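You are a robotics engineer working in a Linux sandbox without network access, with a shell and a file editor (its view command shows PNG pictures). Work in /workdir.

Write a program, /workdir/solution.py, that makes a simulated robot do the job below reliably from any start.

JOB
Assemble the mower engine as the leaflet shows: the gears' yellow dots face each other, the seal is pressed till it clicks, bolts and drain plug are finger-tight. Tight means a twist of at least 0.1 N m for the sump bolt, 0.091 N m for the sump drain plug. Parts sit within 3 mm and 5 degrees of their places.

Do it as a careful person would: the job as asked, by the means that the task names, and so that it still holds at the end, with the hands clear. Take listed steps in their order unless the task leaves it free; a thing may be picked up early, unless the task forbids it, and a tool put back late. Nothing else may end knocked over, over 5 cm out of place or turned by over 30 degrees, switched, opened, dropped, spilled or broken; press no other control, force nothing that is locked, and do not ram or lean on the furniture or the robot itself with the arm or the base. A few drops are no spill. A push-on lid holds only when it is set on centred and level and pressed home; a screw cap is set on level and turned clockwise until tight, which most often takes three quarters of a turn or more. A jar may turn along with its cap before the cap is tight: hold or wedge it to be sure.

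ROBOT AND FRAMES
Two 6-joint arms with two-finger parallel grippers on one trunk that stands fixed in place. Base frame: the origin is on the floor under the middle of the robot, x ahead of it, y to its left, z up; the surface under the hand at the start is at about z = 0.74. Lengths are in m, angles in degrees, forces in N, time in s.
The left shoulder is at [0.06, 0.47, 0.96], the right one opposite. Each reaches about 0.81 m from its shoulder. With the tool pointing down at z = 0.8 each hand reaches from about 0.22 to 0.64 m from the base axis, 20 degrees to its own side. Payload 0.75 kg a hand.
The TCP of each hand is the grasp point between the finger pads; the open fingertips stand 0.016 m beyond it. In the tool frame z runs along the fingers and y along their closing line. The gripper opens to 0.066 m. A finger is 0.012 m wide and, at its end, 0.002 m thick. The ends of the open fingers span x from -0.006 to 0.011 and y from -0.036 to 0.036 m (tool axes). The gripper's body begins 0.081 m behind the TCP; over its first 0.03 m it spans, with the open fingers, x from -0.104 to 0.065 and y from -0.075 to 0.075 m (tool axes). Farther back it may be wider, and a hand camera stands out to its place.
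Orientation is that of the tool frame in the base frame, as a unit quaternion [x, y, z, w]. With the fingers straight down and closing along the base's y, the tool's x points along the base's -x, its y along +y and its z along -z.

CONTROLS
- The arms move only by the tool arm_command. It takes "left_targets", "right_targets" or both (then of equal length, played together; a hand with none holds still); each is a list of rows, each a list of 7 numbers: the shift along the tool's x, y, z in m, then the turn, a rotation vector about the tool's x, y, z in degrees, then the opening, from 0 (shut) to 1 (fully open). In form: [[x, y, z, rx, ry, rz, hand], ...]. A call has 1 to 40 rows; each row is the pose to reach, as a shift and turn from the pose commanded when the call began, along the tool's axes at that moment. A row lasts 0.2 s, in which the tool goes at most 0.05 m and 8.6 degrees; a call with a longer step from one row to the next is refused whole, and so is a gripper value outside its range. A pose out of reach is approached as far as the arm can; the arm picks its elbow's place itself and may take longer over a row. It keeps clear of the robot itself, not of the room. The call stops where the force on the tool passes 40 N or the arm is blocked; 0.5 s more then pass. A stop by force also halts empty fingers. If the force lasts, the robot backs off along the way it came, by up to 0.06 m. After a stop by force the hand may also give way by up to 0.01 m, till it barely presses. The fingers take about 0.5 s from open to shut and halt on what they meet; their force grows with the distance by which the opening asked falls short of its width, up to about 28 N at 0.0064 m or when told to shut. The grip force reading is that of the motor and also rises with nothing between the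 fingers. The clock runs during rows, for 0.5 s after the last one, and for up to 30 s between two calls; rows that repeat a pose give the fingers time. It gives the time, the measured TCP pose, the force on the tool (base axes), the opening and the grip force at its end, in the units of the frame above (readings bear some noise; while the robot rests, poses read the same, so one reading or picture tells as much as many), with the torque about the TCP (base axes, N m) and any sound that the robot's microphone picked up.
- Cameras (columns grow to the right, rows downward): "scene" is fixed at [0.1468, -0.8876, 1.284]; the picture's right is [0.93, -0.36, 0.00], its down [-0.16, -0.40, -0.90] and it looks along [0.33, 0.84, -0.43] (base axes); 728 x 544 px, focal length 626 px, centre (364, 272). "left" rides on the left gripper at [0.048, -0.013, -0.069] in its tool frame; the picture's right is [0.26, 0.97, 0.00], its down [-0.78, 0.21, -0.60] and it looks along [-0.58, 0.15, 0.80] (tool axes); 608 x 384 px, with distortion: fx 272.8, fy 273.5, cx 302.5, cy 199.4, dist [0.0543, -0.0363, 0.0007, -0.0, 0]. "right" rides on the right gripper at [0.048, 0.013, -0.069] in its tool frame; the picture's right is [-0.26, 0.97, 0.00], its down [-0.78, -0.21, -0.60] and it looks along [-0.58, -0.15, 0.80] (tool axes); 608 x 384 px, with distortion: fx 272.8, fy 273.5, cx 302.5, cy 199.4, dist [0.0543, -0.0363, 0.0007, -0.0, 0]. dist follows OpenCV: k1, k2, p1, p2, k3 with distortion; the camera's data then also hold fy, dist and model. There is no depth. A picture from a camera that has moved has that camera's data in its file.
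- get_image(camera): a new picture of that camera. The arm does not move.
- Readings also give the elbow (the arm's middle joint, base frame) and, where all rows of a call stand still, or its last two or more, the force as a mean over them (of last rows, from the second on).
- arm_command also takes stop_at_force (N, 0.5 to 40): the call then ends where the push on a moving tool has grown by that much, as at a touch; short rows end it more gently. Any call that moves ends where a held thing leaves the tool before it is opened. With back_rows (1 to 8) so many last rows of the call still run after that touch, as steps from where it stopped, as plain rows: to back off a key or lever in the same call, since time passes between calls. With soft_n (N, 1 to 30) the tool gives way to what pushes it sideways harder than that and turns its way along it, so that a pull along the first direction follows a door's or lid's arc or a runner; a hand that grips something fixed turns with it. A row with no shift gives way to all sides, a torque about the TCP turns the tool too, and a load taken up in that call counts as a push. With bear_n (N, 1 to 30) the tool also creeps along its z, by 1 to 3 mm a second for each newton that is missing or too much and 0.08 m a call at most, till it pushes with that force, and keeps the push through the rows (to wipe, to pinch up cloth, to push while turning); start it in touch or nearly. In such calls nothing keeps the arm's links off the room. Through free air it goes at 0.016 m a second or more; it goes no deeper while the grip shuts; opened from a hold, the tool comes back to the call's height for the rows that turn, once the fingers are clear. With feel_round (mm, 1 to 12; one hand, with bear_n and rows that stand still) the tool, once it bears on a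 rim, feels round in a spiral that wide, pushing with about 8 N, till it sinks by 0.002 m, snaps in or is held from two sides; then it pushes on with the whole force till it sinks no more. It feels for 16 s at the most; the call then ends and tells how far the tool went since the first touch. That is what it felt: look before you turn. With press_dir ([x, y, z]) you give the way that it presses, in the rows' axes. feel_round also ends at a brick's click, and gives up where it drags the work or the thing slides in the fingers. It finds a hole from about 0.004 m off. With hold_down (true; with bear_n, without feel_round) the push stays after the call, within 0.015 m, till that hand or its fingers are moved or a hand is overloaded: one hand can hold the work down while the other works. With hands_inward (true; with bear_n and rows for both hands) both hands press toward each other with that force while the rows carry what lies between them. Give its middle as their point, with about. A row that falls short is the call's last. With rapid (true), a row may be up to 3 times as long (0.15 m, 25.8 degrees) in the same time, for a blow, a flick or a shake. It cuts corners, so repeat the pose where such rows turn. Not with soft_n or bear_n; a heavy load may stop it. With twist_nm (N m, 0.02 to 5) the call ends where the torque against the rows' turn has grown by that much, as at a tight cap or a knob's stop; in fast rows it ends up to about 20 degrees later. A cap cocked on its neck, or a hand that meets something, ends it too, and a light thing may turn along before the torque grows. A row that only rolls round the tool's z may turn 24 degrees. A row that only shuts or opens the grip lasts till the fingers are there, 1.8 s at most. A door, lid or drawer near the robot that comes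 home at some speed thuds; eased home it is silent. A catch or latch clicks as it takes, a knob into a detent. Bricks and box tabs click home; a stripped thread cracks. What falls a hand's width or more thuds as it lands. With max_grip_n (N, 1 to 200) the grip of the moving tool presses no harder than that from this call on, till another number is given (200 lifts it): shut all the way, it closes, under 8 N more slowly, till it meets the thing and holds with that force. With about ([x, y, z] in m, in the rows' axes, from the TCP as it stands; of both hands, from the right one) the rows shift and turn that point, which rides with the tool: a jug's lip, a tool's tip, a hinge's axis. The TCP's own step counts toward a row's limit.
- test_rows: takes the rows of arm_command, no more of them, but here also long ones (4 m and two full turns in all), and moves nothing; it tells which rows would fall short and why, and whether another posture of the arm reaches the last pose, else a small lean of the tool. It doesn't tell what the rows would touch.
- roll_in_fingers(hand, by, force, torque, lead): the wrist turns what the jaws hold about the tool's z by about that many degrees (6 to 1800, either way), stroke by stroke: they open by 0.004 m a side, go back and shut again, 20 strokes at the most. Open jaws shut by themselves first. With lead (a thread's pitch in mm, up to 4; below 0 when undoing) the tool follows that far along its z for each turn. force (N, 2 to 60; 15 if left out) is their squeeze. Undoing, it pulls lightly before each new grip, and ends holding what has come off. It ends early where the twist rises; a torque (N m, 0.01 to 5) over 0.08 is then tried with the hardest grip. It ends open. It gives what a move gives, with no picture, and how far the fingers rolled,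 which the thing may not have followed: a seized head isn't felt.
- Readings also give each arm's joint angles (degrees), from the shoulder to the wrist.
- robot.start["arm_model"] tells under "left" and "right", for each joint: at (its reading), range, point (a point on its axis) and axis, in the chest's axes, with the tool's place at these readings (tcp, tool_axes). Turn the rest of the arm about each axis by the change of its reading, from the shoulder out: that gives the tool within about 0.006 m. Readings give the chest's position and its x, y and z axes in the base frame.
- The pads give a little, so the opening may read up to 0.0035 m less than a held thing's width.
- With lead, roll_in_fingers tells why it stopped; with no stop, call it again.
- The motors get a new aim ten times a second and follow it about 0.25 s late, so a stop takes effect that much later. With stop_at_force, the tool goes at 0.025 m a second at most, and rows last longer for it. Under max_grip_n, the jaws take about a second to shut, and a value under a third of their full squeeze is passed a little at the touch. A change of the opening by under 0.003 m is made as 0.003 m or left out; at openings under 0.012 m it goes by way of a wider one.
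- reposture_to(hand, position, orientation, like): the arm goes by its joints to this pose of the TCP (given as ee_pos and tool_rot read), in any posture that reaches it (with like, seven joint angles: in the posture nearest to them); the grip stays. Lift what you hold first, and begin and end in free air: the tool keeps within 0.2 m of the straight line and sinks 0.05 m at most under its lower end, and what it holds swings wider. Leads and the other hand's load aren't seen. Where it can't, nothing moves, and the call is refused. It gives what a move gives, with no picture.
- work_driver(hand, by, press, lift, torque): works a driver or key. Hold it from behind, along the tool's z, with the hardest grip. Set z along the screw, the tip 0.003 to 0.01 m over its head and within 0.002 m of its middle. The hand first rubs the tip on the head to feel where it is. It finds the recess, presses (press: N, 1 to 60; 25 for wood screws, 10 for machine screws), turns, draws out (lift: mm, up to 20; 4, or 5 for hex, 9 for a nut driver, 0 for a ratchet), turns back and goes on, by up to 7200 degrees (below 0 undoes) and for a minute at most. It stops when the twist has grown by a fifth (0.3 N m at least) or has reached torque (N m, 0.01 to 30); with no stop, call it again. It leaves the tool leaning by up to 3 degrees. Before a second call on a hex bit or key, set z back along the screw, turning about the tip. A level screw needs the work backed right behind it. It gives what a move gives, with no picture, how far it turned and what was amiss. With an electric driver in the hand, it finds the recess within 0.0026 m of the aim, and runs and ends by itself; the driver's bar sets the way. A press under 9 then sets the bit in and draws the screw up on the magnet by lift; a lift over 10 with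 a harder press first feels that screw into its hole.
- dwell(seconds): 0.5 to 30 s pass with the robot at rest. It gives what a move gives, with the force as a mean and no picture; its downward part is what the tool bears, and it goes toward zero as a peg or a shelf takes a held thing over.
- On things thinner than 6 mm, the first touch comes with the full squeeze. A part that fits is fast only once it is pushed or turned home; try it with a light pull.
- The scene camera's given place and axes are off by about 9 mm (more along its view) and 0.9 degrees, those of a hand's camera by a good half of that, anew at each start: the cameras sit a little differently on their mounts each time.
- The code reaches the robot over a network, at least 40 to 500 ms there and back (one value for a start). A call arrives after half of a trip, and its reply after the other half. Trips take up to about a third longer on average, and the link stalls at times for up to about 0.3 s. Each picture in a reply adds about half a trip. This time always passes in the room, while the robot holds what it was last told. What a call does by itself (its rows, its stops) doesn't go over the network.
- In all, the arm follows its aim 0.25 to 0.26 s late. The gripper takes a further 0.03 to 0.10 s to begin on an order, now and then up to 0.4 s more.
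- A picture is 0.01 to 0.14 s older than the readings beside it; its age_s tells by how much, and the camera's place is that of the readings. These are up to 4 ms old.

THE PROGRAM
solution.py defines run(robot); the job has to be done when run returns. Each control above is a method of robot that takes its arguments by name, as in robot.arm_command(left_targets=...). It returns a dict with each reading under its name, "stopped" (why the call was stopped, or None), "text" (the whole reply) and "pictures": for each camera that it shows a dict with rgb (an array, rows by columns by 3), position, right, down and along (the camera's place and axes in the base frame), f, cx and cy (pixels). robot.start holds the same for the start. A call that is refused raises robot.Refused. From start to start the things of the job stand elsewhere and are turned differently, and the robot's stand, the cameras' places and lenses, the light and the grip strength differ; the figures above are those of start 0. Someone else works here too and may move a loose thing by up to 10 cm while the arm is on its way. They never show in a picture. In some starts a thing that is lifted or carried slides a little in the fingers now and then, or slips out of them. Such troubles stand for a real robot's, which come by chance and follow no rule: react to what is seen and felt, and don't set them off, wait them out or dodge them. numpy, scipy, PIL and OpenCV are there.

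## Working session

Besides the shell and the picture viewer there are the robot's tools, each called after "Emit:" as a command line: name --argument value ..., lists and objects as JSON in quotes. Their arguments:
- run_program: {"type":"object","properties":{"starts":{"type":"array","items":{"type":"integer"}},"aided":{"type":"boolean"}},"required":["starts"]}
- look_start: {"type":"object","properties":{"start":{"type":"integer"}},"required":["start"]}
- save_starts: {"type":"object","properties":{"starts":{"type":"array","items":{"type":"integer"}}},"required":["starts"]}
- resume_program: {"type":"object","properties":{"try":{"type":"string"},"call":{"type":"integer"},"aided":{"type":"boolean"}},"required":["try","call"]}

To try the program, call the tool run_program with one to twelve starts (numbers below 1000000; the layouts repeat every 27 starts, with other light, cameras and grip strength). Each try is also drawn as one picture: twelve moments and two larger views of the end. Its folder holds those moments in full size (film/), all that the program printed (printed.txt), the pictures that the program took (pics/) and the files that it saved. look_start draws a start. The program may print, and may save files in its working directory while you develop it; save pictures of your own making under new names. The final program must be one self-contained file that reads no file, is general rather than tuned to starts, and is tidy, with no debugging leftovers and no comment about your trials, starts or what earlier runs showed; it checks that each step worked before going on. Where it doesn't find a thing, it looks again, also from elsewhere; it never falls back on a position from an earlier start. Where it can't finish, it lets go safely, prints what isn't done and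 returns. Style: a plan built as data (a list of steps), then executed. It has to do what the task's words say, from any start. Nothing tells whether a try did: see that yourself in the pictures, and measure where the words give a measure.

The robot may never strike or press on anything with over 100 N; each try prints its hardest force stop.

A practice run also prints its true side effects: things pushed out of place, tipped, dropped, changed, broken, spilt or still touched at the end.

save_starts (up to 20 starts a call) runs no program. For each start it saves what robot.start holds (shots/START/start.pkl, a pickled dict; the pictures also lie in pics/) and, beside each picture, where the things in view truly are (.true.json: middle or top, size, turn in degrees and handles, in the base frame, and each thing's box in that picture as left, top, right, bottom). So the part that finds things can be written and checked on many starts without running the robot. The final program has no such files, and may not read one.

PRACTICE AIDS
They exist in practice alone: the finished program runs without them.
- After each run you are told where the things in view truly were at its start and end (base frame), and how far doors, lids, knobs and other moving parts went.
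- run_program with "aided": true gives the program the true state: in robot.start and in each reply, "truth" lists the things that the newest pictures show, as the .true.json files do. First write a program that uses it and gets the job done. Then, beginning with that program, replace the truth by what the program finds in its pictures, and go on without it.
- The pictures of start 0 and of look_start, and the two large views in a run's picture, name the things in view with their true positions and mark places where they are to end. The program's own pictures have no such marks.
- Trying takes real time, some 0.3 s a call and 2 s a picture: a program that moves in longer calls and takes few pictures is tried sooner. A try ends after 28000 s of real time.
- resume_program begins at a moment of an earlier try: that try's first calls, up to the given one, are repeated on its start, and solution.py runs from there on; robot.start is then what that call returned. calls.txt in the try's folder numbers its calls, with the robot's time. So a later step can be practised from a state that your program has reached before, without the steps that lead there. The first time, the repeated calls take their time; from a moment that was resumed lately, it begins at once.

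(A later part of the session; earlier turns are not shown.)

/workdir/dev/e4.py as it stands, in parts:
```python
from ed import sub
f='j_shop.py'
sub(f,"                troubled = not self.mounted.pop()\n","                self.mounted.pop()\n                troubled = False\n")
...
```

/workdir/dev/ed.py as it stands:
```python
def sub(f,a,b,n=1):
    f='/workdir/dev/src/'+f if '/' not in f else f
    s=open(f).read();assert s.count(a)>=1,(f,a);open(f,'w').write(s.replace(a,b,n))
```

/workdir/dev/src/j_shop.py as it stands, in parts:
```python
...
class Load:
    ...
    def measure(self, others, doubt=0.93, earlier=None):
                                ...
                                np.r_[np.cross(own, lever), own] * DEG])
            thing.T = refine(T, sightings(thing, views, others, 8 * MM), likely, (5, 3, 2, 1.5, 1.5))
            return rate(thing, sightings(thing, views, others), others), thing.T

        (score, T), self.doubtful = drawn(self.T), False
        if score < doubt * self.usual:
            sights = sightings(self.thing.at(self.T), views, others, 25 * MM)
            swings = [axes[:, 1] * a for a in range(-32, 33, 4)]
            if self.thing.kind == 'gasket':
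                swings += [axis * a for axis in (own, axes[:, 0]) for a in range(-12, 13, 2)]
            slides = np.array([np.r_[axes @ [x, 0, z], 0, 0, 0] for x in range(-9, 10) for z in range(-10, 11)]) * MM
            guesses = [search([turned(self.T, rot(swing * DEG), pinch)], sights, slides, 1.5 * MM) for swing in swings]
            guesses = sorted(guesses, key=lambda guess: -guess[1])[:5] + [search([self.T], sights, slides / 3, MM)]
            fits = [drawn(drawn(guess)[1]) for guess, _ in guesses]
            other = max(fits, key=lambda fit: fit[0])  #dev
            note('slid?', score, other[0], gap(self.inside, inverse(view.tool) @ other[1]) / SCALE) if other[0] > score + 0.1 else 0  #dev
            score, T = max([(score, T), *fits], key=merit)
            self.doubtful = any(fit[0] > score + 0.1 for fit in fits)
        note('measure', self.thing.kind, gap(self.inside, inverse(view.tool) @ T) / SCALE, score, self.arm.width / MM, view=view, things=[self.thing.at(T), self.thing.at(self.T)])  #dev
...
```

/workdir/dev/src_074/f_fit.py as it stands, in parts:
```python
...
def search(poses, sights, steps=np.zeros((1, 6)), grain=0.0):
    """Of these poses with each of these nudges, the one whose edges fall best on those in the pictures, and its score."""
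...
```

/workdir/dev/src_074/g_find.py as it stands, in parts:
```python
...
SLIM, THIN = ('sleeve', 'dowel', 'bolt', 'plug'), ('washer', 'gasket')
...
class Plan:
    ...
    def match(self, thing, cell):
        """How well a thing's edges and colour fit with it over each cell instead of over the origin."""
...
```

```bash
cd /workdir; cat dev/src/h_room.py
```

```text
# ---------------------------------------------------------------------------- room for the hand

def section(x0, x1, y0, y1, z, step, filled=False):
    """Points round a rectangle across the tool, or all over it; in millimetres."""
    xs, ys = (np.linspace(a, b, int((b - a) / step) + 2) for a, b in ((x0, x1), (y0, y1)))
    return [(x, y, z) for x in xs for y in ys if filled or x in (x0, x1) or y in (y0, y1)]


FINGER_DEPTHS, FINGER_SIDES = (-15.5, 45, 81), ((-1.5, -23, -27), (9.5, 21, 21), (0, 5.5, 8), (2.3, 28, 28))
FINGER_SKIN = np.vstack([section(*(np.interp(-z, FINGER_DEPTHS, side) for side in FINGER_SIDES), z, 3 + (15.5 - z) / 8)
                         for z in (15.5, 12.5, 9, 5, 0, -6, -13, -21, -30, -40, -51, -63, -75)]) * MM
BODY_SKIN = np.vstack([*(section(*sides, filled=True) for sides in (
    (-20, 20, -78, 78, -76.5, 10), (-38, 32, -78, 78, -92, 14), (40, 58, -28, 28, -76.5, 10),
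    (67, 67, -28, 28, -88, 10), (-106, -60, -28, 28, -97, 14), (-122, -122, -28, 28, -126, 14))),
    *(section(-48, 48, -48, 48, z, 24) for z in (-140, -170, -200, -230))]) * MM
# The robot's own body reaches to this x, up to this height.
TRUNK, TRUNK_TOP = 0.168, 0.97


def hand_points(width):
    """Points on the hand at this opening, in the tool's frame."""
    finger = FINGER_SKIN + [0, width / 2, 0]
    return np.vstack([finger, finger * [1, -1, 1], BODY_SKIN])


class Relief:
    """The heights of the things on the bench, grown sideways by several margins."""

    CORNER, SIZE, MARGINS = np.array([0.1, -0.8]), (900, 1600), np.array([0, 1, 2, 3, 5, 8, 12])

    def __init__(self, things):
        heights = np.zeros(self.SIZE, np.float32)
        heights[:round((TRUNK - self.CORNER[0]) / MM) - 6] = TRUNK_TOP
        for thing in things:
            points = carry(thing.T, thing.shape.cloud)
            np.maximum.at(heights, self.cells(points), points[:, 2].astype(np.float32))
        heights = cv2.morphologyEx(heights, cv2.MORPH_CLOSE, np.ones((3, 3)))
        self.maps = np.dstack([cv2.dilate(heights, cv2.getStructuringElement(cv2.MORPH_ELLIPSE, (2 * m + 1,) * 2))
                               for m in self.MARGINS])

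    def cells(self, points):
        return tuple(np.clip((points[..., k] - self.CORNER[k]) / MM + 0.5, 0, self.SIZE[k] - 1).astype(int) for k in (0, 1))

    def room(self, poses, points, upright, floor):
        """For each pose of these points, how near they come to a thing; room above one counts upright times."""
        placed = (points @ np.swapaxes(poses[..., :3, :3], -1, -2) + poses[..., None, :3, 3]).astype(np.float32)
        over = np.maximum(placed[..., 2:] - self.maps[self.cells(placed)], 0)
        room = np.hypot(self.MARGINS.astype(np.float32) * MM, upright * over).min((-1, -2))
        return np.where(placed[..., 2].min(-1) > BENCH + floor, np.minimum(room, 12 * MM), 0)

    def free_spots(self, bench, radius):
        """Places in the middle of the bench that are open for this radius, the most open first."""
        free = np.zeros(self.SIZE, np.uint8)
        cv2.fillConvexPoly(free, cv2.convexHull(np.int32(self.cells(bench)[::-1]).T.copy()), 1)
        places = np.array(list(itertools.product(np.arange(0.26, 0.62 + radius, 0.01), np.arange(-0.4 - 2 * radius, 0.4 + 2 * radius, 0.01))))
        room = cv2.distanceTransform(free * (self.maps[..., 0] == 0), cv2.DIST_L2, 5)[self.cells(places)] * MM
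        spots = []
        for i in np.argsort(-room)[:(room > radius).sum()]:
            if all(norm(places[i] - spot) > 35 * MM for spot in spots):
                spots.append(places[i])
        return spots


# ---------------------------------------------------------------------------- grips

# How a kind is held: the width between the fingers, how far down its axis the fingertips go and its greatest
# width across the fingers' way (mm), and the tool's pitches to that axis. A kind's first hold seats it. The others,
# at a cost, only move it on the bench: the tool may be rolled, and the thing lie askew till the fingers shut.
Hold = namedtuple('Hold', 'width floor across pitches cost roll askew', defaults=(range(0, 41, 10), 0, 0, 0))
ANY_PITCH = range(0, 141, 10)
HOLDS = {
    'timing gear': [Hold(38, 4, 42)],
    'camshaft': [Hold(14, 54, 14, range(0, 71, 10))],
    'governor gear': [Hold(43, 1.5, 47)],
    'sleeve': [Hold(12, 9.5, 12, ANY_PITCH)],
    'washer': [Hold(35, -0.5, 36)],
    'bearing': [Hold(42, 3, 44)],
    'dowel': [Hold(10, 9.5, 10, ANY_PITCH), Hold(10, 12, 10, ANY_PITCH, 1)],
    'gasket': [Hold(17.5, -1.5, 19)],
    'cover': [Hold(45, 27, 46, range(0, 46, 5))],
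    'plug': [Hold(16, 11.2, 18.5, ANY_PITCH)],
    'seal': [Hold(35.8, 2.5, 36)],
    'pulley': [Hold(52, 8, 54)],
    'bolt': [Hold(13, 40.3, 15, ANY_PITCH), Hold(49, 19.5, 50, (82, 90, 98), 3, 90),
             *(Hold(8, floor, 8 + abs(askew) / 3.5, range(30, 141, 6), (30 - floor) / 8 + (askew / 25) ** 2, 0, askew)
               for floor in (19, 13, 7, 1) for askew in (0, 18, -18, 35, -35, 50, -50))],
}
# A camshaft that lies upside down is taken by its lower end.
UPENDED = Hold(14, 0, 14, range(100, 181, 10))
BURDENS = {'camshaft': 0.45, 'cover': 0.45}
# A firm grip buckles the gasket and squashes the seal: the fingers shut on them only to this width.
GENTLE = {'gasket': 17 * MM, 'seal': 32 * MM}
# How far apart (mm) the fingertips stand on a part to press it down.
PRESSING = {'timing gear': 27, 'sleeve': 0, 'washer': 27, 'bearing': 27, 'dowel': 0, 'cover': 39, 'seal': 27, 'pulley': 22}
REMEDIES = {'gasket': 'coax', **dict.fromkeys(PRESSING, 'press')}


def awkwardness(arm, tools, rise, relief=None, width=OPEN, burden=0.0):
    """The cost of each of these tool poses, to be come down to from this much higher with the fingers so wide."""
    cost = np.full(len(tools), np.inf)
    slant, skew = np.arccos(np.clip(-tools[:, 2, 2], -1, 1)), np.abs(tools[:, 2, 1])
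    some = np.flatnonzero((slant < 56 * DEG) & (skew < 0.7))
    low, high = arm.rough_joints(tools[some]), arm.rough_joints(pose(UP * rise) @ tools[some])
    leeway = np.minimum(arm.chain.leeway(low), arm.chain.leeway(high))
    strain = np.maximum(arm.chain.strain(low, tools[some], burden) - arm.STRENGTH + 0.1, 0)
    off_trunk = (tools[some, 0, :3] @ BODY_SKIN.T).min(1) + tools[some, 0, 3] - TRUNK
    cost[some] = np.where((leeway > 1.5 * DEG) & (np.abs(low - high).max(-1) < 60 * DEG) & (off_trunk > 0),
                          (np.maximum(15 * DEG - leeway, 0) / (7 * DEG)) ** 2 + 3 * strain + 4 * np.exp(-off_trunk / (8 * MM)), np.inf)
    if relief:
        some = np.isfinite(cost)
        room = relief.room(tools[some], hand_points(width), 3.0, -1.6 * MM - 5 * MM * skew[some])
        cost[some] += np.where(room > 0.5 * MM, 12 * np.exp(-room / (1.5 * MM)) + (12 * MM - room) / (30 * MM), np.inf)
    for mishap in arm.mishaps:
        cost += 5 * np.exp(-norm(tools[:, :3, 3] - mishap[:3, 3]) / (100 * MM) - ((tools - mishap)[:, :3, :3] ** 2).sum((1, 2)))
    # The wrist is softest against a slant across the arm.
    sideways = np.cross(unit((tools[:, :3, 3] - arm.chain.shoulder) * [1, 1, 0]), tools[:, :3, 2])[:, 2]
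    return cost + (slant / (25 * DEG)) ** 2 + (skew / 0.2) ** 2 + (sideways / 0.4) ** 2


def grip_sites(kind):
    """Where and facing which way the fingers may take a kind. The cover swings unless its boss is held by two of its twelve flats."""
    if kind != 'gasket':
        step = 30 if kind == 'cover' else 6 if kind in THREADED else 10
        return np.array([pose(rotation=rot_z(heading * DEG)) for heading in range(0, 360, step)])
    band, eyes = Shape(1).line(belt(WALL, 0), 0, 1, 0).edges, np.array(DOWELS_AT + BOLTS_AT)
    band = band[norm(band[:, None, :2] - eyes).argmin(0)]
    return np.array([pose((np.r_[eye, 0] + 0.7 * outward) * MM, rot_z(bearing(along * way)))
                     for eye, along, outward in zip(eyes, band[:, 3:6], band[:, 6:]) for way in (1, -1)])


def fouls(kind, hold, grip):
    """Whether the shutting fingers would meet a wider piece of the thing than the one that they are to hold."""
    x, y, z = (carry(inverse(squared(grip, hold)), SHAPES[kind].cloud) / MM).T
    back, front, inner = (np.interp(-z, FINGER_DEPTHS, side) for side in FINGER_SIDES[:3])
    between = (x > back - 2.5) & (x < front + 2.5) & (z < 17)
    return sum((side * y - inner).max(initial=0, where=between) for side in (1, -1)) > hold.width + 2


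@functools.cache
def grips(kind, hold):
    """The tool's poses in the frame of a thing that it holds so, by pitch and site."""
    sites, table = grip_sites(kind), []
    for pitch in np.union1d(hold.pitches, np.negative(hold.pitches)) * DEG:
        axes = tool_axes(0, pitch)
        pad = np.array([4, 0, 15 - (3 - 5 * abs(np.cos(pitch)) if hold.cost else 4 * abs(np.sin(pitch)))])
        if kind in THIN:
            # Only the lower corner of a slanting fingertip gets at the edge of a thin thing.
            pad = pad - [3.5 * np.sign(np.round(axes[2, 0], 3)), 0, 0]
        lowest = ((np.array([(-1, 0, 15), (9, 0, 15), (-4, 0, 7), (10.5, 0, 7)]) - pad) @ axes[2]).min()
        rolled = axes @ rot_z((hold.roll + hold.askew) * DEG)
        table.append(sites @ pose(UP * (hold.floor - lowest) * MM, rolled) @ pose(-pad * MM))
    return np.array([row for row in table if not (hold.cost and fouls(kind, hold, row[0]))])


def squared(grip, hold):
    """What becomes of a grip once the fingers have shut."""
    return turned(grip, rot(grip[:3, 2] * -hold.askew * DEG), carry(grip, [4 * MM, 0, 0]))


def drawbacks(kind, hold, grips):
    """The cost of grips that slant on a thin thing, take the gasket elsewhere than at a dowel's eye,
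    take a hexagon by its corners, or hide a bolt's shank behind its head."""
    if kind in THIN:
        elsewhere = norm(grips[..., :2, 3] - feet(kind)[0, :2]) > 20 * MM
        return 12 * (1 + grips[..., 2, 2]) + 15.0 * elsewhere
    if kind not in THREADED or hold.cost:
        return 0.0
    off_flats = wrap(np.arctan2(grips[..., 1, 0], grips[..., 0, 0]), 60 * DEG) / (30 * DEG)
    end_on = np.abs(grips[..., 2, :3] @ unit(np.array([44, 0, -82]))) > np.cos(27 * DEG)
    return 2.0 * off_flats ** 2 if kind == 'plug' else 0.5 * off_flats ** 2 + 5.0 * end_on


def grip_costs(arm, kind, hold, T, rise, relief=None, spare=3 * MM):
    table = grips(kind, hold)
    costs = awkwardness(arm, T @ table.reshape(-1, 4, 4), rise, relief, hold.across * MM + 2 * spare, BURDENS.get(kind, 0))
    return costs.reshape(table.shape[:2]) + hold.cost + drawbacks(kind, hold, table)
```

```bash
cd /workdir; cat dev/src/g_find.py
```

```text
# ---------------------------------------------------------------------------- finding things

# Chromas against that of the bench, and how widely each strays.
GREY, BLUE, GREEN = (-0.24, -0.25, 0.13), (-0.85, -0.72, 0.4), (-0.7, 0.12, 0.3)
YELLOW, RED, WOODEN = (-0.05, 0.52, 0.2), (0.3, -0.2, 0.3), (-0.03, 0.08, 0.2)

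# How a kind looks: its colour, how many times it repeats in a turn (0: round), the leans (degrees)
# at which it comes to rest, the score of its edges when it fits, and the radius (mm) of its dot.
Looks = namedtuple('Looks', 'colour repeats leans score dot', defaults=(0,))
LOOKS = {
    'crankcase': Looks(GREY, 1, (0,), 0.78),
    'leaflet': Looks(GREY, 1, (0,), 0.7),
    'cover': Looks(GREY, 1, (0,), 0.78),
    'gasket': Looks(GREEN, 1, (0,), 0.85),
    'camshaft': Looks(GREY, 1, (0, 49.5, 140), 0.55, 34),
    'pulley': Looks(YELLOW, 0, (0,), 0.79),
    'bearing': Looks(RED, 0, (0,), 0.85),
    'washer': Looks(YELLOW, 0, (0,), 0.88),
    'sleeve': Looks(BLUE, 0, (0, 90), 0.8),
    'timing gear': Looks(GREY, 1, (0,), 0.55, 16.6),
    'seal': Looks(GREY, 0, (0,), 0.86),
    'governor gear': Looks(GREY, 2, (0,), 0.45),
    'plug': Looks(YELLOW, 6, (0, 104, 55), 0.58),
    'rack': Looks(WOODEN, 1, (0,), 0.85),
    'gasket stand': Looks(WOODEN, 2, (0,), 0.75),
    'washer stand': Looks(WOODEN, 2, (0,), 0.65),
    'bolt': Looks(GREY, 6, (82,), 0.58),
    'dowel': Looks(GREY, 0, (0, 90), 0.65),
}
FIXTURES = ('crankcase', 'leaflet', 'rack', 'gasket stand', 'washer stand')
KEYED, THREADED, BROAD = ('timing gear', 'camshaft', 'gasket', 'cover'), ('bolt', 'plug'), ('gasket', 'cover')
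SLIM, THIN = ('sleeve', 'dowel', 'bolt', 'plug'), ('washer', 'gasket')
EVERYTHING = [*LOOKS, 'bolt', 'bolt', 'bolt', 'dowel']
NEXT_TEETH = np.arange(-8, 9) * DEG


def feet(kind):
    """The points of a part that have to find their holes or pins."""
    return np.c_[DOWELS_AT, [0, 0]] * MM if kind in BROAD else np.zeros((1, 3))


def likeness(tint, colour):
    u, v = tint[..., 0] - colour[0], tint[..., 1] - colour[1]
    # Bare metal may mirror a bluish light.
    bluish = np.clip(-0.4 * u - 0.92 * v, 0, 0.15 * (colour is GREY))
    return np.exp(-((u + 0.4 * bluish) ** 2 + (v + 0.92 * bluish) ** 2) / (2 * colour[2] ** 2))


def upside_down(thing):
    return thing.kind == 'camshaft' and lean(thing.T) > 90 * DEG


def set_on_bench(thing):
    """The thing, turned as it is, resting on the bench with its middle over the origin."""
    return thing.at(shifted(thing.T, [*-thing.middle[:2], BENCH - thing.points(3000)[:, 2].min()]))


class Plan:
    """The bench from above, layer by layer: the level edges and the colours that the pictures agree on."""

    def __init__(self, views, corner, size):
        self.views, self.corner, self.shape = views, np.array(corner), np.round(np.divide(size, 2 * MM)).astype(int) * 2
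        self.layers, self.open = {}, np.ones(self.shape, np.float32)

    def cells(self, points):
        return np.round((points[..., :2] - self.corner) / MM).astype(np.int32)

    def bench(self):
        """The corners of the bench's top, by its colour and its edges."""
        layer, options = self.layer(0, 2), []
        wood = np.clip(layer[..., 2] * 8 + 1, -1, 1) * np.any(layer != 0, -1)
        for turn in np.arange(-2, 2.1, 0.4) * DEG:
            corners = np.array([(1, 1), (1, -1), (-1, -1), (-1, 1)]) * BENCH_SIZE / 2 @ rot_z(turn)[:2, :2].T
            inside, sides = np.zeros((2, 321, 521), np.float32)
            cells = np.round(corners[:, ::-1] / (2 * MM)).astype(np.int32) + [260, 160]
            cv2.fillConvexPoly(inside, cells, 1)
            for k in range(4):
                cv2.line(sides, cells[k - 1], cells[k], (-1) ** k)
            score = sum(cv2.filter2D(image, -1, kernel / np.abs(kernel).sum(), borderType=cv2.BORDER_CONSTANT)
                        for image, kernel in ((wood, inside), (layer[..., 0], sides)))
            options.append((score.max(), corners + self.corner + np.array(np.unravel_index(score.argmax(), score.shape)) * 2 * MM))
        return max(options, key=lambda option: option[0])[1]

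    def restrict(self, outline, inside):
        """From now on looks only well inside a convex outline, or well outside it."""
        mask = cv2.fillConvexPoly(np.zeros(self.shape, np.uint8), cv2.convexHull(self.cells(outline)[:, ::-1].copy()), 1)
        self.open *= mask if inside else 1 - cv2.dilate(mask, np.ones((7, 7)))

    def layer(self, height, cell=1):
        """Edges as vectors of twice their angle, and tints, at this many millimetres."""
        if (height, cell) not in self.layers:
            self.layers[height, cell] = self.gather(height) if cell == 1 else \
                cv2.GaussianBlur(self.layer(height), (0, 0), 1.2)[::cell, ::cell] * np.float32([2, 2, 1, 1])
        return self.layers[height, cell]

    def gather(self, height):
        total = np.zeros((*self.shape, 5), np.float32)
        for view in self.views:
            over = view.eye[2] - BENCH - height * MM
            first, last = (np.clip((view.eye[:2] + k * over - self.corner) / MM, 0, self.shape).astype(int) for k in (-1.3, 1.3))
            if (last - first).min() < 8:
                continue
            corner = self.corner + first * MM
            top, valid = view.plan_view(corner, last - first, MM, BENCH + height * MM)
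            smooth = cv2.GaussianBlur(np.sqrt(top + np.float32(6)) @ Sighting.BLEND.T, (0, 0), 0.7)
            dx, dy = (cv2.Sobel(smooth, cv2.CV_32F, k, 1 - k, scale=1 / 8) for k in (0, 1))
            xx, xy, yy = (np.einsum('ijk,ijk->ij', a, b) for a, b in ((dx, dx), (dx, dy), (dy, dy)))
            x, y = (((corner[k] - view.eye[k] + np.arange((last - first)[k]) * MM) / over) ** 2 for k in (0, 1))
            weight = (valid / (1 + x[:, None] + y) ** 3 / over ** 2).astype(np.float32)
            share = weight / (xx + yy + 0.1)
            total[first[0]:last[0], first[1]:last[1]] += np.dstack(
                [(yy - xx) * share, -2 * xy * share, view.tint(top)[..., :2] * weight[..., None], weight])
        return total[..., :4] / (total[..., 4:] + 0.1)

    def match(self, thing, cell):
        """How well a thing's edges and colour fit with it over each cell instead of over the origin."""
        half = int(thing.radius / MM / cell) + 8

        def stamp(points, values):
            kernel = np.zeros((2 * half + 1,) * 2, np.float32)
            np.add.at(kernel, tuple(np.round(points[:, :2] / MM / cell).astype(int).T + half), values)
            return kernel

        def layer_of(points):
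            return int(np.median(points[:, 2] - BENCH) / MM / 4 + 0.5) * 4

        points, along = thing.shape.outline(carry(inverse(thing.T), thing.middle + UP))
        points, along = carry(thing.T, points), along @ thing.T[:3, :3].T
        height = layer_of(points)
        near = np.abs(points[:, 2] - BENCH - height * MM) < 6 * MM
        layer, angle = self.layer(height, cell), 2 * bearing(along[near].T)
        body = thing.points(20000)
        inside = (stamp(body[np.abs(body[:, 2] - BENCH - height * MM) < 10 * MM], 1) > 0).astype(np.float32)
        whole = (stamp(body, 1) > 0).astype(np.float32)
        around = cv2.dilate(whole, np.ones((3, 3)), iterations=5) - cv2.dilate(whole, np.ones((3, 3)))
        colour = LOOKS[thing.kind].colour
        terms = [(likeness(layer[..., 2:], colour) * (colour is not WOODEN), inside / inside.sum() - 0.8 * around / around.sum()),
                 (layer[..., 0], stamp(points[near], np.cos(angle) / len(angle))),
                 (layer[..., 1], stamp(points[near], np.sin(angle) / len(angle)))]
        mask = self.open[::cell, ::cell]
        return mask * sum(cv2.filter2D(image * mask, -1, kernel, borderType=cv2.BORDER_CONSTANT) for image, kernel in terms)

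    def guesses(self, kind, tilt, known):
        """The likeliest poses of a kind at one lean, apart from where known things are."""
        looks, size = LOOKS[kind], Thing(kind, pose()).radius
        cell = 2 if size > 30 * MM else 1
        if looks.dot and not tilt:
            turns = np.arange(3) * 1.35 / looks.dot
        elif tilt or (looks.repeats and size > 20 * MM):
            turns = np.arange(0, 2 * np.pi / (1 if tilt else looks.repeats), np.clip(4 * MM / size, 2.5 * DEG, 15 * DEG))
        else:
            turns = [0.0]
        trials = [set_on_bench(Thing(kind, pose(rotation=rot_z(turn) @ rot_y(tilt)))) for turn in turns]
        best, which = -1.0, 0
        for i, trial in enumerate(trials):
            score = self.match(trial, cell)
            best, which = np.maximum(best, score), np.where(score > best, i, which)
        peaks = np.argwhere((best == cv2.dilate(best, np.ones((13, 13)))) & (best > 0.1))
        for peak in peaks[np.argsort(-best[tuple(peaks.T)])]:
            trial, place = trials[which[tuple(peak)]], self.corner + peak * cell * MM
            if overlap(trial.at(shifted(trial.T, [*place, 0 if kind in FIXTURES else 14 * MM])), known) < 0.3:
                yield trial.at(shifted(trial.T, [*place, 0]))


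def overlap(thing, others):
    """The share of a thing that lies in others."""
    points = thing.points(150)
    inside = np.zeros(len(points), bool)
    for other in others:
        if other is not thing and norm(other.middle - thing.middle) < other.radius + thing.radius:
            inside |= other.holds(points)
    return inside.mean()


def rests_on(thing, other):
    covered = np.any([thing.holds(other.points() + UP * rise * MM) for rise in range(1, 8)], axis=0)
    return thing.middle[2] > other.middle[2] + MM and covered.mean() > 0.015


def tints(points, sights, others):
    """The mean tint at each of these points with how often it is washed out by glare, and which of them are seen."""
    total, count = np.zeros((len(points), 4)), np.zeros(len(points))
    for s in sights:
        seen = visible(points, s.view, others)
        rgb = sample(s.view.rgb, s.view.project(points[seen]))
        total[seen] += np.c_[s.view.tint(rgb), rgb.max(1) > 245]
        count += seen
    return total / np.maximum(count, 1)[:, None], count > 0


def spun(T, angle):
    return T @ pose(rotation=rot_z(angle))


def face_dot(thing, sights, others):
    """Turns a gear's pose so that its dot lies on the spot that is brighter and yellower than both its sides; also says by how much."""
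    turns, radius = np.arange(0, 360, 2) * DEG, LOOKS[thing.kind].dot
    ring = np.c_[circle(radius * MM, count=180), np.full(180, thing.shape.faces[:, 2].min() + MM)]
    tint, seen = tints(carry(thing.T, ring), sights, others)
    shine, aside = np.where(seen, tint[:, 1] + tint[:, 2], -np.inf), round(5.5 / radius / (2 * DEG))
    sides = np.maximum(np.roll(shine, aside), np.roll(shine, -aside))
    dot = np.maximum(shine - np.maximum(sides, np.median(shine[seen]) if seen.any() else 0) - 0.15, 0)
    peak = turns[(dot + np.roll(dot, 1) + np.roll(dot, -1)).argmax()]
    near = wrap(turns - peak)
    weight = dot * (np.abs(near) < 4.5 / radius)
    face_dot.last = dot.max(), dot[np.abs(near) > 8 / radius].max()  #dev
    return spun(thing.T, peak + (weight @ near) / (weight.sum() + 1e-9)), dot.max()


def rate(thing, sights, others):
    """About 1 for a thing whose edges and colour the pictures show."""
    looks = LOOKS[thing.kind]
    body = thing.shape.faces if lean(thing.T) < 0.3 else thing.shape.cloud[::len(thing.shape.cloud) // 150 | 1]
    tint, seen = tints(carry(thing.T, body) + 0.5 * MM * UP, sights, [o for o in others if o is not thing])
    colour = np.maximum(likeness(tint, looks.colour), 0.7 * tint[:, 3])[seen].mean() if seen.any() else 0.0
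    thing.parts = search([thing.T], sights)[1], colour  #dev
    edges = search([thing.T], sights)[1] / looks.score
    return edges * min(1.0, 0.3 + colour / (0.7 if looks.colour is not RED else 0.5))


def fit(thing, views, others, reach=4 * MM, rises=(0,), respin=True):
    """The thing where the pictures show it, within reach of where it is thought to be."""
    looks, fitted = LOOKS[thing.kind], thing.at(thing.T)
    others = [o for o in others if o is not thing]
    lying, grain = lean(thing.T) > 20 * DEG, max(MM, reach / 5)
    sights = sightings(fitted, views, others, reach + max(rises) + thing.radius / 5)
    if not sights:
        return fitted
    poses = [fitted.T]
    if lying or (looks.repeats and not looks.dot and thing.radius > 20 * MM):
        poses = [turned(fitted.T, rot_z(k * grain / thing.radius), thing.middle) for k in range(-3, 4)]
    if respin and looks.dot:
        poses = [spun(T, k * 0.6 / looks.dot) for T in poses for k in range(-3, 5)][::3 if lying else 2]
    fitted.T, _ = search(poses, sights, lattice(reach, grain, rises), grain)
    shine = np.inf
    for _ in range(2):
        if respin and looks.dot and not upside_down(thing):
            fitted.T, shine = face_dot(fitted, sights, others)
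        elif respin and (looks.dot or looks.repeats > 1) and looks.colour is not WOODEN:
            turns = np.arange(0, 360 / looks.repeats, 7 if looks.dot else 12) * DEG
            fitted.T, _ = search([spun(fitted.T, turn) for turn in turns], sights, lattice(MM, MM))
        sights = sightings(fitted, views, others)
        if looks.dot:
            fitted.T, _ = search([spun(fitted.T, turn) for turn in NEXT_TEETH], sights, lattice(0.5 * MM, 0.5 * MM))
        raised = len(sights) > 1 and (lying or fitted.T[2, 3] > BENCH + MM)
        likely = freedom((2, 2, 1.5 if raised else 0.2), (2, 2, 3) if raised else (0, 0, 3 * bool(looks.repeats)))
        if lying and looks.repeats:
            likely = np.vstack([likely, np.r_[0, 0, 0, fitted.T[:3, 2] * 4 * DEG]])
        fitted.T = refine(fitted.T, sights, likely)
    fitted.score = rate(fitted, sights, others) * (1.0 if shine > 0.1 else 0.7)
    return fitted


def perches(gasket):
    """The poses of the gasket on its seat, and with either eye or both on top of a dowel."""
    yield gasket.T
    first, second = carry(gasket.T, feet(gasket.kind))
    for (one, other), roll in itertools.product(np.array([(11, 0), (0, 11), (11, 11)]) * MM, np.arange(-8, 9, 4) * DEG):
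        along = unit(second - first + UP * (other - one))
        yield shifted(turned(gasket.T, rot(along * roll) @ righting(unit(second - first), along), first), UP * one)


def fit_on_axis(thing, views, others, highest):
    """The thing where the pictures show it: in its place, or up to so much above it."""
    if thing.kind == 'gasket':
        poses, turns = perches(thing), np.arange(-3, 4) * DEG
        steps, grain, likely = lattice(6 * MM, 1.5 * MM), 2 * MM, freedom((3, 3, 3), (3, 3, 2))
    else:
        poses = [shifted(thing.T, UP * rise) for rise in np.arange(0, highest + 3 * MM, 6 * MM)]
        turns = NEXT_TEETH if thing.kind in KEYED else np.arange(0, 60 if thing.kind in THREADED else 1, 10) * DEG
        steps, grain = lattice(0.5 * MM, 0.5 * MM, np.arange(-3, 4) * MM), MM
        likely = freedom((0.4, 0.4, 2), (0.2, 0.2, 2 * bool(LOOKS[thing.kind].repeats)))
    fits = []
    for T in poses:
        seen = thing.at(T)
        sights = sightings(seen, views, others, 12 * MM)
        if T[2, 3] - thing.T[2, 3] > {'washer': 10 * MM, 'seal': 3 * MM}.get(thing.kind, np.inf):
            # It may hang askew on the shaft.
            tilts = [turned(T, rot(level(way * DEG) * tilt * DEG), seen.middle) for way in range(0, 360, 30) for tilt in (8, 16)]
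            seen.T = refine(search([T, *tilts], sights, steps, grain)[0], sights, freedom((1.5, 1.5, 2), (6, 6, 0)), (5, 3, 2, 1.5))
        else:
            seen.T = refine(search([spun(T, turn) for turn in turns], sights, steps, grain)[0], sights, likely)
        seen.score = rate(seen, sightings(seen, views, others), others) - 0.04 * bool(fits)
        fits.append(seen)
    return max(fits, key=lambda seen: seen.score)


def headed(camshaft, views, others):
    """A lying camshaft turned the way that the pictures show; its teeth would mislead this search."""
    plain = Thing('plain camshaft', camshaft.T)
    for turns, reach, grain in ((range(-48, 49, 12), 15 * MM, 3 * MM), (range(-9, 10, 3), 4.5 * MM, 1.5 * MM)):
        poses = [turned(plain.T, rot_z(turn * DEG), plain.middle) for turn in turns]
        plain.T, _ = max((search([T], sightings(plain.at(T), views, others, 25 * MM, 4), lattice(reach, grain), grain) for T in poses),
                         key=lambda found: found[1])
    return camshaft.at(refine(plain.T, sightings(plain, views, others), freedom((2, 2, 0.5), (1, 1, 3))))


def find(plan, kind, count, known):
    """The best fitting things of a kind, best first, that do not lie in known things or in each other."""
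    size = Thing(kind, pose()).radius
    fits, found = [], []
    for tilt in LOOKS[kind].leans:
        for guess in itertools.islice(plan.guesses(kind, tilt * DEG, known), count + (3 if size > 80 * MM else 12 if size > 20 * MM else 20)):
            guess = headed(guess, plan.views, known) if kind == 'camshaft' and tilt else guess
            thing = fit(guess, plan.views, known)
            if kind not in FIXTURES and (thing.score < 0.93 or overlap(thing, known) > 0.1):
                fits.append(fit(guess, plan.views, known, rises=np.arange(0, 25, 2) * MM))
                fits[-1].score *= 0.95
            fits.append(thing)
            found = []
            for thing in sorted(fits, key=lambda t: -t.score):
                if overlap(thing, known + found) < 0.3 and not any(other.surrounds(thing.middle) for other in known + found):
                    found.append(thing)
            if sum(thing.score > 0.85 for thing in found) >= count:
                return found
    return found


def facing_robot(leaflet):
    """The leaflet is found by its foot, which looks the same from behind."""
    return leaflet if leaflet.T[0, 0] > 0 else leaflet.at(turned(leaflet.T, rot_z(np.pi), leaflet.middle))


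def stand_under(gasket):
    return Thing('gasket stand', pose([*carry(gasket.T, [3 * MM, -25 * MM, 0])[:2], BENCH], rot_z(bearing(gasket.T[:, 0]))))


def find_all(views, kinds, known, bench=None, corner=(0.2, -0.7), size=(0.72, 1.4)):
    """Things of these kinds beside the known ones, and the bench's outline."""
    plan, found = Plan(views, corner, size), []
    bench = plan.bench() if bench is None else bench
    plan.restrict(bench + unit(bench - bench.mean(0)) * 12 * MM, inside=True)
    for kind in sorted(set(kinds), key=list(LOOKS).index):
        for leaflet in (thing for thing in known + found if thing.kind == 'leaflet'):
            plan.restrict(leaflet.points(20000), inside=False)
        count = list(kinds).count(kind)
        if kind == 'gasket stand':
            fits = [fit(stand_under(thing), views, known + found) for thing in found if thing.kind == 'gasket']
        else:
            fits = find(plan, kind, count, known + found)
        report(kind, count, fits)  #dev
        found += [facing_robot(thing) if kind == 'leaflet' else thing
                  for thing in fits[:count] if thing.score > (0.65 if kind in FIXTURES else 0.55)]
    return found, bench
```

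```bash
cd /workdir/dev; export OMP_NUM_THREADS=1; python - <<'E'
from ed import sub
sub('j_shop.py',"""            if self.thing.kind == 'gasket':
                swings += [axis * a for axis in (own, axes[:, 0]) for a in range(-12, 13, 2)]
""","""            if self.thing.kind in (*GEARS, 'gasket'):
                swings += [own * a + axes[:, 1] * b for a in range(-12, 13, 2) for b in (-4, 0, 4)]
            if self.thing.kind == 'gasket':
                swings += [axes[:, 0] * a for a in range(-12, 13, 2)]
""")
sub('g_find.py',"SLIM, THIN = ('sleeve', 'dowel', 'bolt', 'plug'), ('washer', 'gasket')","SLIM, THIN = ('sleeve', 'dowel', 'bolt', 'plug'), ('washer', 'gasket')\nGEARS = ('timing gear', 'camshaft', 'governor gear')")
E
cat lib.py | head -40; python t_meas.py 074_start92524 10 11 12 13 14
```

```text
"""dev loader: execs the src parts into this module"""
import glob as _g, os as _os, sys, pickle, time
for _f in sorted(_g.glob('/workdir/dev/src/*.py')):
    exec(compile(open(_f).read(), _f, 'exec'))
np.set_printoptions(precision=2, suppress=True, linewidth=220)
sys.path.insert(0, '/workdir/dev')
from mont import mont
class FakeRobot:
    def __init__(s, start): s.start = start
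def dump_views(views, arms, name, **more):
    out = []
    for v in views:
        d = dict(v.__dict__); d['arm'] = v.arm.hand; out.append({k: x for k, x in d.items() if not k.startswith('_')})
    pickle.dump(dict(views=out, arms={a.hand: dict(errors=a.errors, mount=a.mount, **({'tips': a.tips, 'wood': a.wood})) for a in arms}, **more), open(name, 'wb'))
def load_views(name):
    D = pickle.load(open(name, 'rb'))
    R = FakeRobot(pickle.load(open('/workdir/shots/0/start.pkl', 'rb')))
    A = {h: Arm(R, h) for h in ('left', 'right')}
    for h, a in A.items(): a.__dict__.update(D['arms'][h])
    V = []
    for d in D['views']:
        v = View.__new__(View); v.__dict__.update(d); v.arm = A[d['arm']]; V.append(v)
    for a in A.values():
        if a.wood is None and any(v.arm is a for v in V): a.wood = wood_colour([v for v in V if v.arm is a])
    return A, V, D
def overlay(v, things, p, half, n=300, gamma=.7, others=()):
    """crop around p with the things' visible edges drawn"""
    uv0=v.project(np.array(p,float));r=half/((p-v.eye)@v.T[:3,2])*v.focal[0];k=n/(2*r)
    M=np.array([[k,0,n/2-k*uv0[0]],[0,k,n/2-k*uv0[1]]]);im=cv2.warpAffine(v.rgb,M,(n,n),flags=cv2.INTER_CUBIC)
    im=(255*(im/255)**gamma).astype(np.uint8)
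    for t in things:
        s=Sighting(t,v,[o for o in list(things)+list(others) if o is not t],0)
        for u in v.project(carry(t.T,s.points))@M[:,:2].T+M[:,2]:
            if abs(u).max()<5000: cv2.circle(im,tuple(int(x) for x in np.round(u*8)),6,(255,0,255),-1,cv2.LINE_AA,3)
    return im

NAMES={'timing gear':'timing gear','camshaft':'camshaft','governor gear':'governor gear','governor sleeve':'sleeve','thrust washer':'washer','ball bearing':'bearing','dowel pin':'dowel','sump gasket':'gasket','sump cover':'cover','drive pulley':'pulley','oil seal':'seal','sump drain plug':'plug','sump bolt':'bolt'}
def all_truth(n):
    import json
    out=[]
measure camshaft [-0.3 0.2 -0.2 -0.2 0.2 0.5] 1.19 13.30
  0.0s
slid? 0.60 1.21 [0.9 -0.2 3.8 -0.3 1.3 3.2]
measure camshaft [0.9 -0.1 3.6 -0.4 1.1 3.1] 1.21 13.30
  0.8s
measure camshaft [3.2 0.4 0.0 -0.5 2.8 1.5] 1.27 13.30
  0.0s
measure camshaft [2.8 -0.3 0.2 0.2 2.5 0.4] 1.24 13.30
  0.0s
measure camshaft [1.5 -0.0 0.0 0.0 1.4 0.1] 1.24 13.30
  0.0s
```

```bash
cd /workdir; cat dev/lg.sh; ls runs 2>/dev/null | tail -3; ls | head -50; python - <<'E'
import glob,re,collections,numpy as np
S=collections.defaultdict(list)
for f in sorted(glob.glob('/workdir/*/0[67]*_start*/printed.txt')):
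    for l in open(f):
        m=re.match(r'\d+ measure ([a-z ]+) \[.*\] ([\d.]+) ([\d.]+)',l)
        if m: S[m[1]].append((float(m[2]),f.split('/')[-2]))
for k,v in S.items():
    v.sort(); print(k,len(v),np.percentile([a for a,_ in v],[5,25,50]).round(2),[(a,b[:3]+b[9:]) for a,b in v[:14]])
E
```

```text
#!/bin/bash
# lg.sh RUN [from-step [to-step]] [grep -v pattern]
awk -v a=${2:-0} -v b=${3:-99} '/=====/{s=($4=="end")?99:$4} s>=a&&s<=b' /workdir/runs/$1/log.txt | grep -v "JOINTS ALLOW\|torque grew" | grep -v "${4:-zzzz}" | sed 's/-0\.0\([] ]\)/0\1/g; s/ 0\.0\([] ]\)/ 0\1/g; s/\[0\.0 /[0 /; s/^ *//; s/^\([0-9]*\) *[0-9]* /\1 /' | cut -c1-${W:-140}
074_start646535
074_start696744
074_start92524
data
dev
pics
runs
shots
solution.py
start0
v
```

```bash
cd /workdir; python - <<'E'
import glob,re,collections,numpy as np
S=collections.defaultdict(list)
for f in sorted(glob.glob('/workdir/runs/07*_start*/log.txt')):
    for l in open(f):
        m=re.search(r' measure ([a-z ]+) \[.*\] ([\d.]+) ([\d.]+)',l)
        if m: S[m[1]].append((float(m[2]),f.split('/')[-2]))
for k,v in S.items():
    v.sort(); print(k,len(v),np.percentile([a for a,_ in v],[5,25,50]).round(2),' '.join('%.2f:%s'%(a,b[1:3]+'/'+b[9:]) for a,b in v[:12]))
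E
```

```text
timing gear 79 [1.13 1.21 1.26] 0.53:74/486243 0.78:74/275831 1.10:71/190837 1.12:71/190837 1.13:74/486243 1.14:71/190837 1.15:71/458454 1.15:74/288289 1.16:71/437028 1.17:74/144788 1.17:74/486243 1.17:74/540813
camshaft 108 [0.6  1.13 1.19] 0.37:71/458454 0.51:74/92524 0.54:74/92524 0.60:74/92524 0.60:74/92524 0.60:74/92524 0.61:74/92524 0.65:74/92524 0.69:71/458454 0.70:71/458454 0.79:74/92524 0.85:72/532048
governor gear 60 [1.12 1.3  1.37] 0.88:71/8952 1.00:71/190837 1.09:71/190837 1.12:71/437028 1.14:71/437028 1.15:71/437028 1.16:71/190837 1.24:74/486243 1.25:74/288289 1.26:71/8952 1.26:74/144788 1.27:71/365542
sleeve 37 [0.89 0.96 1.03] 0.88:71/437028 0.88:74/144788 0.89:71/437028 0.91:74/540813 0.92:71/532048 0.92:71/8952 0.92:74/92524 0.94:71/437028 0.94:74/486243 0.96:71/437028 0.97:71/190837 0.98:71/42019
washer 79 [0.67 0.92 0.97] 0.49:71/190837 0.53:71/190837 0.53:74/144788 0.54:74/144788 0.68:71/437028 0.78:71/8952 0.79:71/190837 0.88:71/190837 0.88:74/144788 0.89:71/190837 0.89:71/458454 0.89:74/646535
bearing 83 [0.88 0.96 0.99] 0.82:71/190837 0.88:71/458454 0.88:71/8952 0.88:71/8952 0.88:74/144788 0.88:74/540813 0.88:74/646535 0.89:71/190837 0.90:71/42019 0.90:71/603037 0.91:74/540813 0.93:71/437028
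dowel 156 [0.85 0.99 1.08] 0.76:71/458454 0.78:71/458454 0.83:74/144788 0.84:71/8952 0.85:71/365542 0.85:71/458454 0.85:71/8952 0.85:71/8952 0.85:74/696744 0.86:71/603037 0.87:71/8952 0.88:71/458454
bolt 421 [0.76 0.98 1.07] 0.00:73/122 0.00:73/122 0.00:73/122 0.00:74/144788 0.00:74/144788 0.00:74/144788 0.00:74/696744 0.00:74/696744 0.00:74/696744 0.00:74/696744 0.07:74/92524 0.14:74/275831
gasket 51 [0.78 0.93 0.96] 0.01:74/696744 0.01:74/696744 0.74:74/696744 0.83:71/365542 0.85:71/437028 0.87:71/458454 0.87:71/458454 0.88:74/696744 0.89:71/8952 0.90:71/190837 0.90:71/437028 0.93:71/190837
cover 102 [0.86 0.93 0.96] 0.17:71/437028 0.80:71/437028 0.83:71/437028 0.84:71/532048 0.85:74/646535 0.86:71/458454 0.86:71/532048 0.88:71/8952 0.89:71/190837 0.90:71/437028 0.90:71/458454 0.90:74/646535
plug 43 [0.95 1.06 1.13] 0.85:71/365542 0.94:71/8952 0.95:71/437028 0.97:74/696744 0.99:71/458454 1.00:74/646535 1.01:71/190837 1.01:71/8952 1.04:71/437028 1.05:71/458454 1.05:71/8952 1.06:71/437028
seal 72 [0.14 0.76 0.84] 0.07:74/646535 0.07:74/646535 0.11:74/646535 0.12:74/646535 0.16:71/8952 0.46:74/646535 0.56:74/646535 0.56:74/646535 0.58:74/646535 0.58:74/646535 0.61:74/646535 0.69:74/92524
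pulley 67 [0.9  0.98 1.01] 0.08:71/458454 0.87:71/8952 0.88:71/458454 0.90:71/190837 0.90:71/458454 0.92:71/42019 0.92:71/458454 0.92:74/540813 0.95:71/8952 0.95:71/8952 0.95:71/8952 0.95:74/144788
```

```bash
cd /workdir; grep -n "measure timing gear\|slid" runs/074_start486243/log.txt | head -8 | cut -c1-160; grep -n "measure timing gear\|slid" runs/074_start275831/log.txt | head -8| cut -c1-160; grep "measure camshaft" runs/071_start458454/log.txt | cut -c1-160 | head -12; W=150 dev/lg.sh 074_start646535 15 15 'haul\|bear \|stock\|stroke'
```

```text
8:  88   199 measure timing gear [-0.6 0.0 -0.7 -0.0 0.2 0.1] 1.17 37.40 #3
11:  90   202 slid? 0.18 0.53 [-11.9 0.2 0.5 -0.1 -32.5 0.0]
12:  90   202 measure timing gear [-11.9 0.2 0.5 -0.1 -32.5 0.0] 0.53 0.00 #4
25: 173   369 measure timing gear [1.3 -0.0 -0.3 0.1 -0.2 0.2] 1.25 37.40 #7
26: 175   378 measure timing gear [-0.2 0.1 0.2 -0.0 -0.6 0.5] 1.13 37.40 #8
34: 195   411 measure timing gear [-0.0 0.0 -0.4 0.0 0.1 -0.4] 1.31 37.10 #12
35: 197   415 measure timing gear [0.1 0.0 -0.0 -0.0 0.4 -0.0] 1.26 37.10 #13
38: 202   421 measure timing gear [0.1 0.0 0.0 -0.0 0.4 -0.0] 1.27 37.10 #14
16: 159   325 slid? 0.31 0.78 [-8.9 0.5 9.1 -0.2 -17.2 0.1]
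17: 159   325 measure timing gear [-8.9 0.5 9.1 -0.2 -17.2 0.1] 0.78 0.00 #4
19: 160   325 slid? 0.78 1.20 [-3.2 -0.5 11.1 -0.7 4.5 1.0]
20: 160   325 measure timing gear [-3.2 -0.5 11.1 -0.7 4.5 1.0] 1.20 0.00 #5
29: 245   479 slid? 0.35 1.30 [2.2 -0.1 2.2 -0.9 3.4 -1.5]
30: 245   479 measure timing gear [2.2 -0.1 2.2 -0.9 3.4 -1.5] 1.30 37.00 #8
31: 247   485 measure timing gear [0.9 0.0 1.5 -0.0 0.1 0.0] 1.37 37.00 #9
39: 265   513 measure timing gear [-1.2 0.0 -0.5 0.0 -0.4 -0.1] 1.41 37.20 #13
 116   247 measure camshaft [0.3 -0.0 0.1 -0.3 -0.1 -0.3] 0.37 0.00 #11
 292  1026 measure camshaft [-0.5 -0.1 1.3 -0.0 -1.3 -0.2] 0.69 13.40 #14
 294  1033 measure camshaft [-0.2 0.5 -1.4 0.2 0.5 -1.4] 0.70 13.40 #15
 391  1273 measure camshaft [-0.5 -0.5 0.7 0.6 1.0 -0.3] 1.17 13.40 #19
 393  1279 measure camshaft [-0.0 -0.2 -0.0 0.2 0.0 0.1] 1.10 13.40 #20
 406  1294 measure camshaft [1.7 0.2 0.4 -0.1 1.6 -0.5] 1.24 13.40 #21
 425  1313 measure camshaft [1.7 0.1 0.9 0.1 1.7 -0.3] 1.22 13.40 #22
 443  1332 measure camshaft [2.4 0.2 0.9 0.1 2.3 -0.5] 1.24 13.40 #23
 457  1347 measure camshaft [2.8 -0.1 1.0 0.1 2.8 0.0] 1.21 13.40 #24
 479  1372 measure camshaft [1.9 -0.2 0.7 0.5 1.9 -0.9] 1.32 13.40 #25
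 503  1439 measure camshaft [0.8 -0.3 0.0 0.4 0.9 0.5] 1.24 13.40 #29
 505  1442 measure camshaft [0.2 0.0 0.0 0.0 0.2 0.0] 1.19 13.40 #30
1539 ===== 15 seal real 2561 cpu 221
1539 pick seal left 5.27 H(2.5,0,0) 30.00
1542 recognise seal [-1.0 0.1 0 0 0.0 0] 0.94 #156
1550 at grip [0.6 -0.1 0.3 0 -0.2 0.1]
1551 recognise seal [-0.1 0.4 -0.3 0 0.0 0] 0.88 #157
1555 shut 32.90 0.60 [1.8 0 0.5 -0.1 0.2 -0.1]
1557 slid? 0.60 0.84 [-2.3 0.6 2.8 -0.3 -0.2 -0.2]
1557 measure seal [-2.3 0.6 2.8 -0.3 -0.2 -0.2] 0.84 32.90 #158
1559 slid? 0.27 0.58 [-4.9 0 -9.4 0 29.2 -0.3]
1559 measure seal [-4.9 0 -9.4 0 29.2 -0.3] 0.58 32.50 #159
1559 TROUBLE the seal lies badly in the fingers
1560 measure seal [0 0 -0.1 0.1 -0.3 0] 0.58 32.50 #160
1562 slid? 0.12 0.31 [9.3 0 10.0 0 -3.2 0]
1562 measure seal [0.1 0 0.1 0 -0.1 0] 0.12 32.50 #161
1574 down [-7.1 8.6 -23.8 2.2 1.8 -0.3]
1649 found (seal [573.5 21.7 744.1] 0.00 0.96)
1649 pick seal left 6.49 H(2.5,0,0) 30.00
1652 recognise seal [-1.1 0 0.3 0 0.0 0] 0.94 #162
1661 at grip [0.3 0.5 -0.2 0.1 -0.2 0.5]
1662 recognise seal [-0.5 0.1 0.1 0 0.0 0] 0.87 #163
1664 shut 33.30 1.10 [-0.9 0 0.1 -0.2 -0.5 -0.4]
1666 measure seal [0.3 0.6 0 -0.4 -0.3 0] 0.84 33.30 #164
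1668 slid? 0.18 0.85 [-5.1 0 3.4 0 32.5 -0.3]
1668 measure seal [-5.1 0 3.4 0 32.5 -0.3] 0.85 32.90 #165
1668 TROUBLE the seal lies badly in the fingers
1669 measure seal [0.1 0 -0.1 0 0 0] 0.85 32.90 #166
1672 slid? 0.12 0.46 [-10.2 0.2 -0.8 -1.1 -4.8 -0.1]
1672 measure seal [-10.2 0.2 -0.8 -1.1 -4.8 -0.1] 0.46 32.90 #167
1685 TROUBLE the left arm is held up
1686 slid? 0.11 0.24 [-7.2 0 4.2 -0.1 -24.2 0]
1686 measure seal [-0.3 0 -0.1 0.1 -0.3 0] 0.11 33.30 #168
1758 found (seal [568.4 36.2 744.5] 0.00 0.96)
1758 pick seal left 6.33 H(2.5,0,0) 30.00
1761 recognise seal [-0.2 0.1 0.1 0 0.0 0] 0.96 #169
1766 at grip [0.3 0.1 0 0.1 0.1 -0.1]
1767 recognise seal [-0.2 0.3 0.1 0 0.0 0] 0.91 #170
1769 shut 33.30 0.50 [-1.0 0 0.1 -0.2 -0.4 0.3]
1771 measure seal [-0.4 0.1 2.1 0.1 0.7 0] 0.92 33.30 #171
1774 measure seal [-0.6 0.1 0.9 0.1 -3.2 0] 0.95 33.30 #172
1776 slid? 0.34 0.61 [-12.1 -0.4 6.6 0.1 -20.9 0]
1776 measure seal [-12.1 -0.4 6.6 0.1 -20.9 0] 0.61 32.90 #173
1778 slid? 0.09 0.56 [-11.7 0.1 -13.3 0.1 -11.6 -0.1]
1778 measure seal [-11.7 0.1 -13.3 0.1 -11.6 -0.1] 0.56 32.90 #174
1778 TROUBLE the seal lies badly in the fingers
1779 measure seal [0.2 0 0.0 0.1 -0.3 0] 0.56 32.90 #175
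1782 measure seal [0 0 0.0 0 -0.2 0] 0.07 32.90 #176
1788 STOPPED stopped in row 1 (left hand): the force on the tool passed its limit at 40 N (the readings are from after the stop); the commanded pose i
1788 TROUBLE the left arm is held up
1789 measure seal [0.1 0 0.1 0 -0.1 0] 0.07 32.90 #177
1862 found
1863 gauge seal [-0.5 0 -3.0 0 0.0 0] -3.00 0.00 #178
1863 stand left 1.32 0.00
1866 gauge seal [-0.9 -1.0 7.0 -14.5 8.5 0] 7.03 0.85 #179
1866 stand left 2.19 0.00
1868 gauge seal [-0.9 -1.0 7.1 -14.4 8.5 0] 7.06 0.87 #180
1868 stand left 3.72 0.00
1875 touched [0.7 -0.4 10.2 0.2 -0.3 0.3] [-0.9 -0.4 4.9]
1884 HEARD snap
1884 pressed [-1.3 0.6 0.4 0.2 0.3 -0.2] [-0.9 0.4 25.9]
1887 gauge seal [-0.6 0.3 1.1 0 0 -1.1] 1.07 1.00 #181
```

```bash
cd /workdir/dev; export OMP_NUM_THREADS=1; cat show.py; python show.py 074_start646535 158 159 161 164 165 167 168 171 172 173 174 176 -w 45
```

```text
"""show.py RUN n n n ... [-w half_mm] [-raw] -> v/a.png"""
from lib import *
a=sys.argv[1:];raw='-raw' in a;full='-full' in a;half=None
if '-w' in a: i=a.index('-w');half=float(a[i+1])*MM;del a[i:i+2]
a=[x for x in a if x[0]!='-'];ims=[]
for x in a[1:]:
    run,n=x.split(':') if ':' in x else (a[0],x)
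    v,th,tag=load_note(run+'*' if '_' not in run else run,int(n))
    if full or not th: im=(255*(v.rgb/255)**.7).astype(np.uint8)
    else: im=overlay(v,[] if raw else th[:1],th[0].middle,half or min(th[0].radius*1.5+6*MM,.09),330)
    im=np.ascontiguousarray(im);cv2.putText(im,'%s %s'%(n,tag),(3,12),0,.45,(255,255,0));ims.append(im)
mont(ims,'/workdir/v/a.png',2 if full else 4)
```

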